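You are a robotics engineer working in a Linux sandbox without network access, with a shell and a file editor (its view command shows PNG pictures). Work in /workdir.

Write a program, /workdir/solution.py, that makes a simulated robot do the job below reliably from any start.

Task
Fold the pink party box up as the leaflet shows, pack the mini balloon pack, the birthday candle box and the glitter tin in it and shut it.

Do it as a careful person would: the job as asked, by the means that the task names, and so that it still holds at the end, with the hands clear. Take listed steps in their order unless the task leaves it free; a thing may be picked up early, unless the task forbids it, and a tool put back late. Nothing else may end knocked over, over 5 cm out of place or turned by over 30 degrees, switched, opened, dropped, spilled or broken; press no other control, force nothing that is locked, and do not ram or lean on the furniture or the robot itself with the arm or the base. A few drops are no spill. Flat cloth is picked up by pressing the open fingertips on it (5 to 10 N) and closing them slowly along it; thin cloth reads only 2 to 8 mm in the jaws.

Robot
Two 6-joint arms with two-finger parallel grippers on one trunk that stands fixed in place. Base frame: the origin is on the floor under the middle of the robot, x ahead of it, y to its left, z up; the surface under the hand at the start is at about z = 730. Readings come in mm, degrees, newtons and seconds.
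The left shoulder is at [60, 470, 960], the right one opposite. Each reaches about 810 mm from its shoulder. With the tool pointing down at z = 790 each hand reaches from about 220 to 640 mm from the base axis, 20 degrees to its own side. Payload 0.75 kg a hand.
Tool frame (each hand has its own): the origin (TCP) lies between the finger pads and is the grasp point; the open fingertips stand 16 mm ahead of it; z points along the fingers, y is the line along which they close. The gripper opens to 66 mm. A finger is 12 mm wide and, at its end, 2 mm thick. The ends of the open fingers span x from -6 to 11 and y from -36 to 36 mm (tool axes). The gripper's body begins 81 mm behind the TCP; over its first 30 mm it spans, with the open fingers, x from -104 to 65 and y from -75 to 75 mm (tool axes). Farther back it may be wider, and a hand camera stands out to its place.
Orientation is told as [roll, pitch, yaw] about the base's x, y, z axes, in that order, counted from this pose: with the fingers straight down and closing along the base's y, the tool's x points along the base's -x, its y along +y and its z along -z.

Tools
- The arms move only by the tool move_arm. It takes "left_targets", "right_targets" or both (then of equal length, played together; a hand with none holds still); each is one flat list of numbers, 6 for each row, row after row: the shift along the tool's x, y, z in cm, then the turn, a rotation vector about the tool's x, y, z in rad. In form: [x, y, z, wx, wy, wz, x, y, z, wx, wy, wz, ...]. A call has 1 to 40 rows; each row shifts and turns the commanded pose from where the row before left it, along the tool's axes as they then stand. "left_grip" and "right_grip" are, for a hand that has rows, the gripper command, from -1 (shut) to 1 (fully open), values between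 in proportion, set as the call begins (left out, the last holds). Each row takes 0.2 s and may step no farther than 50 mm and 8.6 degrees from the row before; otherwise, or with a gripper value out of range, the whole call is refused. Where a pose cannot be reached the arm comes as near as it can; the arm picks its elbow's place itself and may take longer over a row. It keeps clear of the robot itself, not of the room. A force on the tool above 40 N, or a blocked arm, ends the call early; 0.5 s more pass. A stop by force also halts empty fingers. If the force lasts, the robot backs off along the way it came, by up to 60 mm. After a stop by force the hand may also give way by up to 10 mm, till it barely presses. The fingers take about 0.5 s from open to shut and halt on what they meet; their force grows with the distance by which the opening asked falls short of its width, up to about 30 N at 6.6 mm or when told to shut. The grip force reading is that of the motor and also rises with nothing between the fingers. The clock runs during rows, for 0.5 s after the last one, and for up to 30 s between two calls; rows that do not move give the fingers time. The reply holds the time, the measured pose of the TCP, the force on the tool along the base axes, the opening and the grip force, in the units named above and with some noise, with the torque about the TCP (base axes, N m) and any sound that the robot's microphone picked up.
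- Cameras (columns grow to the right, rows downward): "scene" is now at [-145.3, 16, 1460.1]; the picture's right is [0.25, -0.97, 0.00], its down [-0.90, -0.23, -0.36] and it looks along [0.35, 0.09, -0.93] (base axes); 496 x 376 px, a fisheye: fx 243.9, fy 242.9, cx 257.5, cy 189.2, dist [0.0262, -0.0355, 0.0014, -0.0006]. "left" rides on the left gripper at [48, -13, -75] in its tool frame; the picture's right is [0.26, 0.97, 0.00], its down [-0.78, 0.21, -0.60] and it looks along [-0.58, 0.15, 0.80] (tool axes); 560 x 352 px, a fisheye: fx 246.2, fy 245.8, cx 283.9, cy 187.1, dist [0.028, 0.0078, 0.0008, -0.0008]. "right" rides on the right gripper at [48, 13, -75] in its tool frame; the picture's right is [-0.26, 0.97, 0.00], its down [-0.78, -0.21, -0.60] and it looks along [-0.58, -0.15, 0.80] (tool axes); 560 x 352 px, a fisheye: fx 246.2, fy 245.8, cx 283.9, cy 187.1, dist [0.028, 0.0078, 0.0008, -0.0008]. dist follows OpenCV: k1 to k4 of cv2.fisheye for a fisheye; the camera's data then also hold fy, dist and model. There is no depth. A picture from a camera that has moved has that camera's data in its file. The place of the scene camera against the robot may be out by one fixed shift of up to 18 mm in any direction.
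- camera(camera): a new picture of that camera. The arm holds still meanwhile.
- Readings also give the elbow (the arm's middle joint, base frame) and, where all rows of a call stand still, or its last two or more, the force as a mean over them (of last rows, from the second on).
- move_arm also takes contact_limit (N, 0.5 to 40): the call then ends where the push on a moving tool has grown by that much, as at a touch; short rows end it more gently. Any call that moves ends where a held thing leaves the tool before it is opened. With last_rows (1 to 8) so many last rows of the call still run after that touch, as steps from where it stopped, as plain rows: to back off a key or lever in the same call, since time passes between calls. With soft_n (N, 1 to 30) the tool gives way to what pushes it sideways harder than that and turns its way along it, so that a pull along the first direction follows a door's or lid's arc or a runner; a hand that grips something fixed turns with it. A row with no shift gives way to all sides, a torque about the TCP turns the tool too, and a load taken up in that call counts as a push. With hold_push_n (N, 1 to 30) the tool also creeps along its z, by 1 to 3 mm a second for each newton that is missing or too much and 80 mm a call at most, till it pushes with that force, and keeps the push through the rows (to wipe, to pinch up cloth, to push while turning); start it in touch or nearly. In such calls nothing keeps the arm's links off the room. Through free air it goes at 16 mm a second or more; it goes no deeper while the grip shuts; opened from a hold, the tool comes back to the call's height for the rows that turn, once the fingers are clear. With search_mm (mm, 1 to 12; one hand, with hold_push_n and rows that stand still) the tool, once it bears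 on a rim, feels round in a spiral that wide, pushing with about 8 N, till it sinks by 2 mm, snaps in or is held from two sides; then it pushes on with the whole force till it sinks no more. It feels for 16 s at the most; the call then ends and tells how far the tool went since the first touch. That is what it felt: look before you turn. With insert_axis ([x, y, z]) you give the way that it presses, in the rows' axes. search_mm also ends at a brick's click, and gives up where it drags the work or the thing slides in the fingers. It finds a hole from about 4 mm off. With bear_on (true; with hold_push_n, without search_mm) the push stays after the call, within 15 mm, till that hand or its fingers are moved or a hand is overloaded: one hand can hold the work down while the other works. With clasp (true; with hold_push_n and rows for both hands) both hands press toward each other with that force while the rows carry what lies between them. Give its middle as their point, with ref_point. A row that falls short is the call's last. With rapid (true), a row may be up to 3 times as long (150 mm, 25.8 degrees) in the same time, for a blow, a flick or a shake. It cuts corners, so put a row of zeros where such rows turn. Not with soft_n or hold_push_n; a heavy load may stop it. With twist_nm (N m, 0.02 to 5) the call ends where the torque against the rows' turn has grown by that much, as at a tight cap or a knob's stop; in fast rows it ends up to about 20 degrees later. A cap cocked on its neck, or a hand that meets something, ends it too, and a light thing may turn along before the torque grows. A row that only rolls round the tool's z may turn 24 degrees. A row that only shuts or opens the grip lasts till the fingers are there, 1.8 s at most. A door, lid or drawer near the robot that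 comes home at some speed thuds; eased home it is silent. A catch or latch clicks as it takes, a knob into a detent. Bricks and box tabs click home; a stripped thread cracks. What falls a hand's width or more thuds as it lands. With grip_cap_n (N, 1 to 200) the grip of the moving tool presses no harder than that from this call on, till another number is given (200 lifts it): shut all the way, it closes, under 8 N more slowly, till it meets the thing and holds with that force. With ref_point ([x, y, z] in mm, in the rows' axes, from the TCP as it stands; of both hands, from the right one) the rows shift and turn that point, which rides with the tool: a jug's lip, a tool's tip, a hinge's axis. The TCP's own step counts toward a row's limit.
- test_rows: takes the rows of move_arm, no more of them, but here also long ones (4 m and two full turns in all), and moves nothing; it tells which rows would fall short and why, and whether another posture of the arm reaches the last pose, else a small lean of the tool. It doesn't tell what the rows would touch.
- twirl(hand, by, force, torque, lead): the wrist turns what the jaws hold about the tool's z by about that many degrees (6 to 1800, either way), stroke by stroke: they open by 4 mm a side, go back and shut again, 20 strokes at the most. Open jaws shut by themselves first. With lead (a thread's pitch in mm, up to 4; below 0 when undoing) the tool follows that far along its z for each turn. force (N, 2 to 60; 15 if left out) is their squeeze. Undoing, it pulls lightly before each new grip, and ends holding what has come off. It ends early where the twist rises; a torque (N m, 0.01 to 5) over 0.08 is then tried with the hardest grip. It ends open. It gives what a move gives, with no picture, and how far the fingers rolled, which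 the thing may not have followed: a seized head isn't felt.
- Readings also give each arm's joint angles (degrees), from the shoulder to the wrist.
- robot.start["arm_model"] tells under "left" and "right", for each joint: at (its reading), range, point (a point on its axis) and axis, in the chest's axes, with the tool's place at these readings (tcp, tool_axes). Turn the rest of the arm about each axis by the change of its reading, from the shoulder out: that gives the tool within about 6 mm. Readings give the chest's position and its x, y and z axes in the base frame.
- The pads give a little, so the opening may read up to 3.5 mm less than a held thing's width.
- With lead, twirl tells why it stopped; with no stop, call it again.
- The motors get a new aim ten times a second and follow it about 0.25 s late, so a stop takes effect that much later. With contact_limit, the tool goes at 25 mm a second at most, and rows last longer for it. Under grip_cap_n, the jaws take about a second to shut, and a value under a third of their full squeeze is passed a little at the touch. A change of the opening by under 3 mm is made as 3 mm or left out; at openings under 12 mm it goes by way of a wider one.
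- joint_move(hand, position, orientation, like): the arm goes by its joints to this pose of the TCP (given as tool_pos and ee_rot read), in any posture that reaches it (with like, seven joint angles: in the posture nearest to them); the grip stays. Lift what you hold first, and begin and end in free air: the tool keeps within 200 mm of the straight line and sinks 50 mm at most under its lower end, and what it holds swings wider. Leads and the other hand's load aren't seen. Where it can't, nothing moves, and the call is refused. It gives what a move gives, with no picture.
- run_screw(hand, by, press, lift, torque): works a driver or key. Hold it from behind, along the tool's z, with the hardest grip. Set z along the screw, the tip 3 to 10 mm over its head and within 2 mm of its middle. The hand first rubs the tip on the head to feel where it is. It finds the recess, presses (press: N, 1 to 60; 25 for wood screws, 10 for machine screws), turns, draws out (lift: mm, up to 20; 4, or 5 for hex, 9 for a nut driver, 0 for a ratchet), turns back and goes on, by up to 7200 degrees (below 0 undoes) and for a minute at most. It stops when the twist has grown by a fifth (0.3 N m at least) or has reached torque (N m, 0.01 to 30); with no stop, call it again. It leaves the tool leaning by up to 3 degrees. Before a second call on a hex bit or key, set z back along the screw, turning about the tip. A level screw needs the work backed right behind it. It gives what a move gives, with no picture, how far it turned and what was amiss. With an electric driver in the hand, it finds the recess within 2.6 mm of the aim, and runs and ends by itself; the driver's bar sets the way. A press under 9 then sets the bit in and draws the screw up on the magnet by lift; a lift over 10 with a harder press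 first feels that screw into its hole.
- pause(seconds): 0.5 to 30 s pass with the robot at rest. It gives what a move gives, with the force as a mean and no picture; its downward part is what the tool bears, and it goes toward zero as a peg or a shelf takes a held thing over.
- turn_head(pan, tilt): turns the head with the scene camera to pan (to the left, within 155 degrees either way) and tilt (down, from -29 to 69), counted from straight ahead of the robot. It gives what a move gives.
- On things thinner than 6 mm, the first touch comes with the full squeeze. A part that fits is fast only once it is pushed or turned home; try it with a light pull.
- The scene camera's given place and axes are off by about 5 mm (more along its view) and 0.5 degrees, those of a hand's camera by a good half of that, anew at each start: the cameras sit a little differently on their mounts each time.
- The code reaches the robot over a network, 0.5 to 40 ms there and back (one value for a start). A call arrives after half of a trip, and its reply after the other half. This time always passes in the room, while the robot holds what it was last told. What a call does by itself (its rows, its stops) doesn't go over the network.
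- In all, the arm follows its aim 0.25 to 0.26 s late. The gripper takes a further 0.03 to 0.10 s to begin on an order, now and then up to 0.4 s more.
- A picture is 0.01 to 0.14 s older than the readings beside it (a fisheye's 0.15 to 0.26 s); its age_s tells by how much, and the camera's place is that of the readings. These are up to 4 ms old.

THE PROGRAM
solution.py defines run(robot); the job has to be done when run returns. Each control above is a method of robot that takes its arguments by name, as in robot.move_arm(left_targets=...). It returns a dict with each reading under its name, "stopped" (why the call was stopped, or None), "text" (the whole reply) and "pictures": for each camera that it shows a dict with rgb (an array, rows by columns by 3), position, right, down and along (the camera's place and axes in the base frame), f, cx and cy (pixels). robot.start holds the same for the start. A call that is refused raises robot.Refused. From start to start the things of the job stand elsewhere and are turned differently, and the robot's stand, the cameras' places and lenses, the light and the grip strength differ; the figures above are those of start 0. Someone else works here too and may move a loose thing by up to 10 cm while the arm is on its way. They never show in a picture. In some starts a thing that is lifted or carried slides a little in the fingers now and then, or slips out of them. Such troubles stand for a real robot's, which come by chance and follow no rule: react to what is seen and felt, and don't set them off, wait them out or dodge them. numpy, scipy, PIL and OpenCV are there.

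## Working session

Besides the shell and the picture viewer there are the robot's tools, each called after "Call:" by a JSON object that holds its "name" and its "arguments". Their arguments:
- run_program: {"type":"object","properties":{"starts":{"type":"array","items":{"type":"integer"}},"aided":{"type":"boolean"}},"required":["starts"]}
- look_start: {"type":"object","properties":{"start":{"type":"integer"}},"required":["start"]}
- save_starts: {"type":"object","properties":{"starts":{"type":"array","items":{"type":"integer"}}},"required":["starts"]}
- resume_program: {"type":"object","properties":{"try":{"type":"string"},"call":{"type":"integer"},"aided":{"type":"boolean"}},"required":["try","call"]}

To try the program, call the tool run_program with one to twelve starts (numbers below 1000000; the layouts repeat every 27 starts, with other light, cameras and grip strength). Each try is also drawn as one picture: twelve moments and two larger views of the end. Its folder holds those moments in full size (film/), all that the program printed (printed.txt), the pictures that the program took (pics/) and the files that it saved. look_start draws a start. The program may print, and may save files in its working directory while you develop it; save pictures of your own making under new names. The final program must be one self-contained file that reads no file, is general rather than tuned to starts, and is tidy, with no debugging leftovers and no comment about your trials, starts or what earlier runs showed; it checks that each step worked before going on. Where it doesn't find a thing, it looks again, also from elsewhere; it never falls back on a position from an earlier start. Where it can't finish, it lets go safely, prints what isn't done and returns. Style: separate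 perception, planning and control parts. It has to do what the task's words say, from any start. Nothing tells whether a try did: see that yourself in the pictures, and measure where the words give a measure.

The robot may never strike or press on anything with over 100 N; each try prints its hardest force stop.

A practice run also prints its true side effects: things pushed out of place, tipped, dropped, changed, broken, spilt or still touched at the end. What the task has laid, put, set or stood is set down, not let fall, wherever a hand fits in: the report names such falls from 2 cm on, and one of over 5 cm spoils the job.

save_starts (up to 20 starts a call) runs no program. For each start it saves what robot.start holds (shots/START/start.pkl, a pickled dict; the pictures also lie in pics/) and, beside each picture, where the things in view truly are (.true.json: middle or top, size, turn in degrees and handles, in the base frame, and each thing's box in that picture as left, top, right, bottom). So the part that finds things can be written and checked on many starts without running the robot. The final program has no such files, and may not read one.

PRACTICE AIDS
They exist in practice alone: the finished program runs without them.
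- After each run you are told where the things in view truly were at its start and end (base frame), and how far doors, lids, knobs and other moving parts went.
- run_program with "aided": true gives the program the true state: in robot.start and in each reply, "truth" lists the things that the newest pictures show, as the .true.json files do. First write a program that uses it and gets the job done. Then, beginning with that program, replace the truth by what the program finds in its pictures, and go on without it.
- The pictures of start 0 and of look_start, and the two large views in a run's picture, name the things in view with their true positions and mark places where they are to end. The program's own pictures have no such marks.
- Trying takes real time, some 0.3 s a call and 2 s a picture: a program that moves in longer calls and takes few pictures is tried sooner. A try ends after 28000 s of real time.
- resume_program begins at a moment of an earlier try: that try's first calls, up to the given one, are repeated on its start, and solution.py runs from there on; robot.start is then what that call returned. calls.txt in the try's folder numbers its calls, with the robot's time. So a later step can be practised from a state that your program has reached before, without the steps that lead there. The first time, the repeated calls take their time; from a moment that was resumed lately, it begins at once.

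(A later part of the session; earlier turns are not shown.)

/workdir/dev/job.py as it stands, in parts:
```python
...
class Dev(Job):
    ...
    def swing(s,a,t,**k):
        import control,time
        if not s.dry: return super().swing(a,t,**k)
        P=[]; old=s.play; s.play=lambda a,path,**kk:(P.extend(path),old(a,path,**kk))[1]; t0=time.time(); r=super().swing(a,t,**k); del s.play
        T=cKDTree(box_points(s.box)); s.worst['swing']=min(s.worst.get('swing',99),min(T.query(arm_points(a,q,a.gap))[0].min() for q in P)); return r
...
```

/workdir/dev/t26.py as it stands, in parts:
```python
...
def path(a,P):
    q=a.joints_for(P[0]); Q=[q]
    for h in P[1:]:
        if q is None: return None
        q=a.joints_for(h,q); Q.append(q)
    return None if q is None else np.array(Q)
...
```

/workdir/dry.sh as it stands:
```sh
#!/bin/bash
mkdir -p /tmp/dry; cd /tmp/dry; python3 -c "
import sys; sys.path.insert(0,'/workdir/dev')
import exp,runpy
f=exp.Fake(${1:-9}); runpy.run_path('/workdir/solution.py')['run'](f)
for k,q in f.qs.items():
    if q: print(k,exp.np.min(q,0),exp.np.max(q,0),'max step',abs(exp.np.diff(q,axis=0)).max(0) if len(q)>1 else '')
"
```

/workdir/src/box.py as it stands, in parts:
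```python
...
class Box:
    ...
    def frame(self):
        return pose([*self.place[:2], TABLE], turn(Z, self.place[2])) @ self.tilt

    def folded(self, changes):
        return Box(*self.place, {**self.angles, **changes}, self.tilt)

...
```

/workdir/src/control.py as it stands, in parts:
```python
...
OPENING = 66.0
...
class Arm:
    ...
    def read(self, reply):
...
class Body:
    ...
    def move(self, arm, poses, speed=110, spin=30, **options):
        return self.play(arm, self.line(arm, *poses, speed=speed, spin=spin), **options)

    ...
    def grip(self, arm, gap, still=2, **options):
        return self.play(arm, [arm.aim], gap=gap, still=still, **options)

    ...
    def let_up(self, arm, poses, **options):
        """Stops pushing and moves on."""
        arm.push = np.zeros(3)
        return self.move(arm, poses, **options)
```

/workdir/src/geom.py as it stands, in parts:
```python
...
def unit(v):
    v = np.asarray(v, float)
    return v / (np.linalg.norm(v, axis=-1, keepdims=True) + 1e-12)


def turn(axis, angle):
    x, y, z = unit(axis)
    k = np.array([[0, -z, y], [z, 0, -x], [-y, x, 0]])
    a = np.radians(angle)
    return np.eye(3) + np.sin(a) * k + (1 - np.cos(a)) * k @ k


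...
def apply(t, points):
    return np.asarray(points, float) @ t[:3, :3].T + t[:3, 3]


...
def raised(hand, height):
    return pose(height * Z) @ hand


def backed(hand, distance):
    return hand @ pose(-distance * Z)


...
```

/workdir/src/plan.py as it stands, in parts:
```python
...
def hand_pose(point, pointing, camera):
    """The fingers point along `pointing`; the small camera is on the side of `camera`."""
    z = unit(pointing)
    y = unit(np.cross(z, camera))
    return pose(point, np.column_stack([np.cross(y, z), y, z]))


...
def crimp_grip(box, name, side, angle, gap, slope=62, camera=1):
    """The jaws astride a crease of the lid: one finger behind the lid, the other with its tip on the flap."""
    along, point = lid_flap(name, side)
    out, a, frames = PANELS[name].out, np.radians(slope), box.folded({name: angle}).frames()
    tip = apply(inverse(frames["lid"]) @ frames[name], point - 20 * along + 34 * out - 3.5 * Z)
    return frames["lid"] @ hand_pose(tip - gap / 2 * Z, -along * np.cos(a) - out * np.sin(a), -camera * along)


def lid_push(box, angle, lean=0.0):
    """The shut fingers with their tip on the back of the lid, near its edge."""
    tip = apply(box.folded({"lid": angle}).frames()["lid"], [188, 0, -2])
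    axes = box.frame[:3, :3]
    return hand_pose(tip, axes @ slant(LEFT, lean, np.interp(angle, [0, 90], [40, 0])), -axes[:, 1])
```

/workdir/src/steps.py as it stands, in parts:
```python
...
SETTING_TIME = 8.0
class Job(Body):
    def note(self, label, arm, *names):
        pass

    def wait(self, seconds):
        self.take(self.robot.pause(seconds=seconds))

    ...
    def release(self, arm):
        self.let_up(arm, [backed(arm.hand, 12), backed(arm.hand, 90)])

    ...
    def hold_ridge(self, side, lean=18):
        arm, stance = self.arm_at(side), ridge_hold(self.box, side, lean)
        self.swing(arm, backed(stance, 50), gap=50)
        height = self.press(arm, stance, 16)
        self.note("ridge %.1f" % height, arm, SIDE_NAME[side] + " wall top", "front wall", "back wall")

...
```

Call:
{"name": "resume_program", "arguments": {"try": "067_start9", "call": 278, "aided": true}}

```text
start 9: the program ran to its end; ended at 609 s after 99 calls; force stops 1, the hardest at 40 N; side effects: none; picture: runs/070_start9/film.png
truly, at the start (base frame, mm): pink party box middle [358.0, 220.0, 731.0], turned -92.0 degrees; mini balloon pack middle [347.0, -141.0, 747.0], turned 90.0 degrees; pink party box inside top [362.0, 220.0, 733.0], turned -92.0 degrees; birthday candle box middle [517.0, -151.0, 747.0], turned 83.0 degrees; glitter tin middle [432.0, -146.0, 747.0], turned 86.0 degrees; pink party box back wall middle [437.0, 218.0, 731.0], turned to -0.0 degrees (shut 90.0, open 0.0); pink party box right back ear middle [433.0, 116.0, 731.0], turned to 0.0 degrees (shut 90.0, open 0.0); pink party box front wall middle [280.0, 222.0, 731.0], turned to 0.0 degrees (shut 90.0, open 0.0); pink party box right outer wall middle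 [355.0, 109.0, 731.0], turned to -0.0 degrees (shut 90.0, open 0.0); pink party box left back ear middle [439.0, 320.0, 731.0], turned to 0.0 degrees (shut 90.0, open 0.0); pink party box left outer wall middle [362.0, 331.0, 731.0], turned to -0.0 degrees (shut 90.0, open 0.0); pink party box lid middle [515.0, 215.0, 731.0], turned to -0.0 degrees (shut 90.0, open 0.0); pink party box right wall top middle [354.0, 78.0, 731.0], turned to -0.0 degrees (shut 90.0, open 0.0); pink party box right front ear middle [278.0, 120.0, 731.0], turned to -0.0 degrees (shut 90.0, open 0.0); pink party box left wall top middle [362.0, 362.0, 731.0], turned to -0.0 degrees (shut 90.0, open 0.0); pink party box right lid wing middle [513.0, 124.0, 731.0], turned to 0.0 degrees (shut 90.0, open 0.0)
truly, at the end (base frame, mm): pink party box middle [315.0, 103.0, 731.0], turned -88.0 degrees; mini balloon pack middle [322.0, 102.0, 741.0], turned 91.0 degrees; pink party box inside top [319.0, 104.0, 733.0], turned -88.0 degrees; birthday candle box middle [318.0, 99.0, 757.0], turned 90.0 degrees; glitter tin middle [318.0, 99.0, 773.0], turned 70.0 degrees; pink party box right lid wing middle [322.0, 34.0, 815.0], turned to 96.5 degrees (shut 90.0, open 0.0); pink party box right wall top middle [318.0, 23.0, 787.0], turned to 78.3 degrees (shut 90.0, open 0.0); pink party box right inner wall middle [318.0, 27.0, 761.0], turned to 100.8 degrees (shut 90.0, open 0.0); pink party box right outer wall middle [318.0, 20.0, 759.0], turned to 89.6 degrees (shut 90.0, open 0.0); pink party box right front ear middle [289.0, 22.0, 758.0], turned to 89.4 degrees (shut 90.0, open 0.0); pink party box right back ear middle [347.0, 24.0, 757.0], turned to 89.5 degrees (shut 90.0, open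 0.0); pink party box tuck flap middle [286.0, 102.0, 853.0], turned to 87.3 degrees (shut 90.0, open 0.0); pink party box lid middle [336.0, 104.0, 827.0], turned to 35.8 degrees (shut 90.0, open 0.0); pink party box front wall middle [264.0, 102.0, 759.0], turned to 89.4 degrees (shut 90.0, open 0.0); pink party box back wall middle [366.0, 105.0, 759.0], turned to 91.0 degrees (shut 90.0, open 0.0); pink party box left lid wing middle [317.0, 174.0, 815.0], turned to 94.8 degrees (shut 90.0, open 0.0)
truly, parts that move: pink party box back wall turns from 90 (shut) to 0 (open) degrees: -0 at the start, -0 to 91.4 on the way, 91 at the end; pink party box right back ear turns from 90 (shut) to 0 (open) degrees: 0 at the start, 0 to 90 on the way, 89.5 at the end; pink party box front wall turns from 90 (shut) to 0 (open) degrees: 0 at the start, 0 to 89.7 on the way, 89.4 at the end; pink party box right outer wall turns from 90 (shut) to 0 (open) degrees: -0 at the start, -0 to 90.5 on the way, 89.6 at the end; pink party box left back ear turns from 90 (shut) to 0 (open) degrees: 0 at the start, 0 to 90 on the way, 89.4 at the end; pink party box left outer wall turns from 90 (shut) to 0 (open) degrees: -0 at the start, -0 to 90.4 on the way, 89.6 at the end; pink party box lid turns from 90 (shut) to 0 (open) degrees: -0 at the start, -1.7 to 63.1 on the way, 35.8 at the end; pink party box right wall top turns from 90 (shut) to 0 (open) degrees: -0 at the start, -0 to 78.3 on the way, 78.3 at the end
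457s ridge 1.2 [-11 80 61] e [-1 -0 0] g50.7 F [-1 1 17] lwt=80 fw=89 bw=89 [317 102 0] t0
464s grip [54 -48 182] e [0 0 -2] g1.8 F [-7 -9 3] tf=0 [317 102 0] t0
469s bent [19 -48 159] e [-4 2 1] g1.8 F [-5 -9 7] tf=84 lid=3 [318 103 1] t0
473s off [22 -91 186] e [-2 2 -0] g19.8 F [5 7 -6] tf=41 lid=1 [318 103 1] t0
480s push [41 -26 149] e [1 2 11] g38.1 F [-5 -8 8] tf=120 lid=6 [318 103 1] t0
491s crimp [46 -24 129] e [-1 4 7] g6.0 F [-8 -9 5] tf=172 lid=2 [319 103 1] t0
494s off [33 -52 199] e [-1 0 -1] g40.2 F [9 13 -0] tf=103 lid=-0 [319 103 1] t0
503s grip [50 -101 123] e [-1 -0 -1] g1.8 F [-4 -5 3] rlw=-0 [319 103 1] t0
509s bent [24 -80 124] e [0 -0 0] g1.8 F [-3 -10 2] rlw=75 lid=-0 [319 103 1] t0
513s off [22 -115 163] e [2 -1 0] g19.8 F [7 10 -2] rlw=36 lid=-0 [319 103 2] t0
520s push [40 -57 103] e [-2 -1 -1] g38.1 F [-8 -9 4] rlw=123 lid=-2 [319 105 2] t2
531s crimp [46 -45 102] e [3 -1 -2] g12.3 F [-4 -7 5] rlw=162 lid=-1 [320 105 2] t2
534s off [36 -120 121] e [-2 0 -0] g40.5 F [5 7 -6] rlw=97 lid=-1 [320 104 2] t1
542s ridge 2.9 [-11 -79 63] e [-1 1 0] g50.4 F [-4 -3 15] rwt=78 fw=90 bw=90 [320 104 2] t0
546s grip [53 101 122] e [-0 1 -2] g1.8 F [0 1 4] llw=-0 [320 103 2] t0
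552s bent [26 79 124] e [-0 -0 -1] g1.8 F [-4 8 1] llw=74 lid=-1 [321 103 2] t0
557s off [24 109 166] e [-1 -2 1] g19.8 F [6 -5 -2] llw=36 lid=-1 [321 103 2] t0
564s push [41 57 106] e [-1 2 1] g38.1 F [-6 6 4] llw=122 lid=-2 [321 102 1] t1
576s crimp [46 44 105] e [3 1 1] g13.5 F [-5 5 4] llw=161 lid=-0 [322 102 1] t2
578s off [34 118 124] e [-3 -0 -0] g39.6 F [6 -2 -6] llw=95 lid=-0 [322 103 1] t0
589s lid 25 [27 3 133] e [6 3 1] g0.0 F [11 -5 1] lid=18 tf=103 llw=95 [322 103 1] t0
591s lid 45 [1 2 119] e [4 2 2] g0.0 F [9 -5 0] lid=40 tf=103 llw=95 [322 103 1] t0
592s lid 60 [-15 2 102] e [2 2 2] g0.0 F [8 -5 -1] lid=57 tf=103 llw=95 [322 103 1] t0
593s lid 70 [-17 1 97] e [7 1 10] g0.0 F [7 -0 7] lid=60 tf=103 llw=95 [322 103 1] t0
594s lid 80 [-13 -3 95] e [16 -3 20] g0.0 F [5 5 21] lid=63 tf=98 llw=95 [323 103 1] t0
STOP stopped in row 3 (left hand): the force on the tool passed its limit at 40 N (the readings are from after the 
596s lid 92 [-4 -6 91] e [0 0 0] g0.0 F [-2 2 0] lid=63 tf=87 llw=95 [323 103 1] t0
609s end [3 -7 169] e [1 -0 -2] g0.0 F [-0 -1 -5] lid=36 tf=87 [315 103 2] t0
```

```bash
cd /workdir
grep -n " 57[89]\.\| 58[0-3]\." runs/070_start9/calls.txt | head -8
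python3 - <<'E'
s=open('src/plan.py').read()
a=s.index("def lid_push")
s=s[:a]+'''def lid_span(box, lid, tuck):
    """Where one fingertip bears on the lid and the other on the tuck flap."""
    frames = box.folded({"lid": lid, "tuck flap": tuck}).frames()
    return apply(frames["lid"], [168, 0, -0.5]), apply(frames["tuck flap"], [230, 0, -0.5])


def lid_push(box, lid, tuck, gap):
    """The back finger on the lid; with the jaws closed far enough, the front one holds the tuck flap at that angle."""
    back, front = lid_span(box, lid, tuck)
    level = unit(lid_span(box, np.clip(lid, 18, 68), tuck)[0] - lid_span(box, np.clip(lid, 18, 68), tuck)[1])
    left = box.frame[:3, 1]
    return hand_pose(back - level * gap / 2, turn(level, -22) @ np.cross(left, level), -left)
'''
open('src/plan.py','w').write(s)
s=open('src/steps.py').read()
s+='''
    def shut_lid(self):
        """One finger pushes the lid down while the other holds the tuck flap in, till that is behind the front wall."""
        arm, box = self.left, self.box
        names = "lid", "tuck flap"

        def span(lid, tuck):
            return np.linalg.norm(np.subtract(*lid_span(box, lid, tuck)))
        start = box.angles["lid"] - 14
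        self.swing(arm, raised(lid_push(box, start - 8, 118, OPENING), 70), gap=OPENING)
        self.move(arm, [lid_push(box, a, 118, OPENING) for a in np.linspace(start, 42, 5)], speed=60)
        self.note("push", arm, *names)
        for lid, gap in ((45, 55), (48, 45), (51, span(51, 118))):
            self.move(arm, [lid_push(box, lid, 118, gap)], gap=gap)
        self.note("tuck", arm, *names)
        self.move(arm, [lid_push(box, a, 118, span(a, 118)) for a in (57, 63, 70)], speed=30)
        self.note("in", arm, *names)
        self.move(arm, [lid_push(box, 73, 118, 48)], gap=48)
        self.move(arm, [lid_push(box, 76, 118, OPENING)], gap=OPENING)
        self.note("open", arm, *names)
        self.move(arm, [lid_push(box, a, 118, OPENING) for a in (83, 90)], speed=30)
        self.note("down", arm, *names)
        arm.push = -8 * Z
        self.grip(arm, OPENING)
        self.note("press", arm, *names)
        self.wait(SETTING_TIME)
        self.let_up(arm, [raised(arm.goal, 15), raised(arm.goal, 80)], speed=40)
        self.note("off", arm, *names)
'''
open('src/steps.py','w').write(s)
E
cat > solution.py <<'E'
import sys; sys.path.insert(0,'/workdir/dev')
from job import *
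A={'front_wall':89,'back_wall':89,'tuck_flap':103}
for s in('left','right'): A.update({s+'_outer_wall':90,s+'_wall_top':79,s+'_inner_wall':101,s+'_front_ear':90,s+'_back_ear':90,s+'_lid_wing':96})
def run(robot):
    g=Dev(robot,(322,103,0),'070_start9',**A); L,R=g.left,g.right
    if g.dry: g.hold_ridge(RIGHT,35); g.swing(L,backed(crimp_grip(g.box,'left lid wing',LEFT,95,40,66),50))
    g.shut_lid(); g.release(R); g.wait(5); g.note('end',L,'lid','tuck flap')
E
./dry.sh 9 2>&1 | tail -12
```

```text
ridge 0.0 r q5 27
push l lim 28
tuck l 
in l q5 11
open l plat 14 q5 8 lim 13
down l plat 9 q5 6 lim 7
press l plat 7 q5 5 lim 4
off l plat 10 q5 6 lim 9
end l q5 28
left [   9.6    7.5   64.6  -26.8    5.  -154.3] [ 61.1  37.7 131.9  88.5  95.8 171.3] max step [2.1 6.5 5.3 6.7 6.6 7.9]
right [ 51.3  13.8  73.2   0.   27.2 -76. ] [ 56.   37.8 103.6  46.1  94.3  51. ] max step [1.  3.2 2.7 2.3 3.4 6.6]
```

```bash
cd /workdir && ls -la . src dev && cat solution.py && cat dry.sh && wc -l src/*.py dev/*.py
```

```text
.:
total 1768
drwxr-xr-x  9 agent agent    4096 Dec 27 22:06 .
drwxr-xr-x 22 root  root     4096 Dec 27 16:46 ..
drwxr-xr-x  3 agent agent    4096 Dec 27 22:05 dev
-rwxr-xr-x  1 agent agent     333 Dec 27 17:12 dry.sh
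-rw-r--r--  1 agent agent 1750664 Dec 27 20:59 log.pkl
drwxr-xr-x  2 agent agent    4096 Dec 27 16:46 pics
drwxr-xr-x 73 agent agent    4096 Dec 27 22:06 runs
drwxr-xr-x 29 agent agent    4096 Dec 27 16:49 shots
-rw-r--r--  1 agent agent     528 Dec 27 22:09 solution.py
drwxr-xr-x  3 agent agent    4096 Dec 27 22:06 src
drwxr-xr-x  3 agent agent    4096 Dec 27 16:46 start0
drwxr-xr-x  2 agent agent    4096 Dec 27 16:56 v

dev:
total 1932
drwxr-xr-x 3 agent agent    4096 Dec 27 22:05 .
drwxr-xr-x 9 agent agent    4096 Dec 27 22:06 ..
drwxr-xr-x 2 agent agent    4096 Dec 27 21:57 __pycache__
-rw-r--r-- 1 agent agent    2015 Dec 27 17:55 base.py
-rw-r--r-- 1 agent agent    2579 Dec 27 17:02 cal1.py
-rw-r--r-- 1 agent agent    2254 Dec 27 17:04 cal2.py
-rw-r--r-- 1 agent agent    2022 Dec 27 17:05 cal3.py
-rw-r--r-- 1 agent agent     979 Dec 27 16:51 cam.py
-rw-r--r-- 1 agent agent    2724 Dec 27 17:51 clear.py
-rw-r--r-- 1 agent agent    2607 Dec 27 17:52 e17.py
-rw-r--r-- 1 agent agent    1720 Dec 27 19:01 e20.py
-rw-r--r-- 1 agent agent     980 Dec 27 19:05 e21.py
-rw-r--r-- 1 agent agent    1180 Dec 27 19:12 e22.py
-rw-r--r-- 1 agent agent    5949 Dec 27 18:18 exp.py
-rw-r--r-- 1 agent agent    3645 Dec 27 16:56 fit0.py
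-rw-r--r-- 1 agent agent    5050 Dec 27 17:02 flat.py
-rw-r--r-- 1 agent agent     947 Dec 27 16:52 geo.py
-rw-r--r-- 1 agent agent    5610 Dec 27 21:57 job.py
-rw-r--r-- 1 agent agent    1320 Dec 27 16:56 kin.py
-rw-r--r-- 1 agent agent 1750664 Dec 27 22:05 log.pkl
-rw-r--r-- 1 agent agent     683 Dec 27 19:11 opt.py
-rw-r--r-- 1 agent agent    1494 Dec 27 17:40 over.py
-rw-r--r-- 1 agent agent    7462 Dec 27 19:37 prims.py
-rw-r--r-- 1 agent agent     653 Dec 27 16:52 rect.py
-rw-r--r-- 1 agent agent    3293 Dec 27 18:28 rig.py
-rw-r--r-- 1 agent agent     993 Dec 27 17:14 sheet.py
-rw-r--r-- 1 agent agent     574 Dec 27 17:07 t1.py
-rw-r--r-- 1 agent agent    1368 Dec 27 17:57 t10.py
-rw-r--r-- 1 agent agent    1680 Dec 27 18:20 t11.py
-rw-r--r-- 1 agent agent     201 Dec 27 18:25 t12.py
-rw-r--r-- 1 agent agent     811 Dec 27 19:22 t14.py
-rw-r--r-- 1 agent agent     619 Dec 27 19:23 t15.py
-rw-r--r-- 1 agent agent     974 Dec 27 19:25 t16.py
-rw-r--r-- 1 agent agent     437 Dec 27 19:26 t17.py
-rw-r--r-- 1 agent agent    1176 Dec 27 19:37 t18.py
-rw-r--r-- 1 agent agent    1254 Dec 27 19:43 t19.py
-rw-r--r-- 1 agent agent     451 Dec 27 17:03 t2.py
-rw-r--r-- 1 agent agent    1246 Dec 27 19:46 t20.py
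-rw-r--r-- 1 agent agent    3185 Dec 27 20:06 t21.py
-rw-r--r-- 1 agent agent     687 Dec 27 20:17 t22.py
-rw-r--r-- 1 agent agent    2802 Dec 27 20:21 t23.py
-rw-r--r-- 1 agent agent    1046 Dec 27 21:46 t24.py
-rw-r--r-- 1 agent agent    2507 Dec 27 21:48 t25.py
-rw-r--r-- 1 agent agent    1667 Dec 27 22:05 t26.py
-rw-r--r-- 1 agent agent     932 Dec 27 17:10 t3.py
-rw-r--r-- 1 agent agent     723 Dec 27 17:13 t4.py
-rw-r--r-- 1 agent agent     951 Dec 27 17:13 t5.py
-rw-r--r-- 1 agent agent    1044 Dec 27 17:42 t6.py
-rw-r--r-- 1 agent agent     923 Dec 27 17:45 t7.py
-rw-r--r-- 1 agent agent    1499 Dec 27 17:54 t8.py
-rw-r--r-- 1 agent agent     806 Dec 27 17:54 t9.py
-rw-r--r-- 1 agent agent     808 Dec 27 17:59 tips.py

src:
total 72
drwxr-xr-x 3 agent agent  4096 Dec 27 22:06 .
drwxr-xr-x 9 agent agent  4096 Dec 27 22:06 ..
drwxr-xr-x 2 agent agent  4096 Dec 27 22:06 __pycache__
-rw-r--r-- 1 agent agent  4197 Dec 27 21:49 box.py
-rw-r--r-- 1 agent agent  9908 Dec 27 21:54 control.py
-rw-r--r-- 1 agent agent  2270 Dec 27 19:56 geom.py
-rw-r--r-- 1 agent agent  3852 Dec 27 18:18 kinematics.py
-rw-r--r-- 1 agent agent  7974 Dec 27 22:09 plan.py
-rw-r--r-- 1 agent agent  3636 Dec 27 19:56 room.py
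-rw-r--r-- 1 agent agent 18830 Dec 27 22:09 steps.py
import sys; sys.path.insert(0,'/workdir/dev')
from job import *
A={'front_wall':89,'back_wall':89,'tuck_flap':103}
for s in('left','right'): A.update({s+'_outer_wall':90,s+'_wall_top':79,s+'_inner_wall':101,s+'_front_ear':90,s+'_back_ear':90,s+'_lid_wing':96})
def run(robot):
    g=Dev(robot,(322,103,0),'070_start9',**A); L,R=g.left,g.right
    if g.dry: g.hold_ridge(RIGHT,35); g.swing(L,backed(crimp_grip(g.box,'left lid wing',LEFT,95,40,66),50))
    g.shut_lid(); g.release(R); g.wait(5); g.note('end',L,'lid','tuck flap')
#!/bin/bash
mkdir -p /tmp/dry; cd /tmp/dry; python3 -c "
import sys; sys.path.insert(0,'/workdir/dev')
import exp,runpy
f=exp.Fake(${1:-9}); runpy.run_path('/workdir/solution.py')['run'](f)
for k,q in f.qs.items():
    if q: print(k,exp.np.min(q,0),exp.np.max(q,0),'max step',abs(exp.np.diff(q,axis=0)).max(0) if len(q)>1 else '')
"
    92 src/box.py
   216 src/control.py
    93 src/geom.py
    83 src/kinematics.py
   166 src/plan.py
    85 src/room.py
   361 src/steps.py
    46 dev/base.py
    37 dev/cal1.py
    33 dev/cal2.py
    35 dev/cal3.py
    17 dev/cam.py
    43 dev/clear.py
    37 dev/e17.py
    28 dev/e20.py
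    15 dev/e21.py
    21 dev/e22.py
   101 dev/exp.py
    55 dev/fit0.py
    71 dev/flat.py
    17 dev/geo.py
    80 dev/job.py
    24 dev/kin.py
    16 dev/opt.py
    18 dev/over.py
   111 dev/prims.py
    12 dev/rect.py
    52 dev/rig.py
    14 dev/sheet.py
     9 dev/t1.py
    18 dev/t10.py
    27 dev/t11.py
     4 dev/t12.py
    22 dev/t14.py
    11 dev/t15.py
    16 dev/t16.py
     8 dev/t17.py
    18 dev/t18.py
    26 dev/t19.py
     7 dev/t2.py
    24 dev/t20.py
    39 dev/t21.py
    14 dev/t22.py
    37 dev/t23.py
    15 dev/t24.py
    38 dev/t25.py
    28 dev/t26.py
    16 dev/t3.py
    12 dev/t4.py
    16 dev/t5.py
    12 dev/t6.py
    13 dev/t7.py
    26 dev/t8.py
    13 dev/t9.py
    12 dev/tips.py
  2460 total
```

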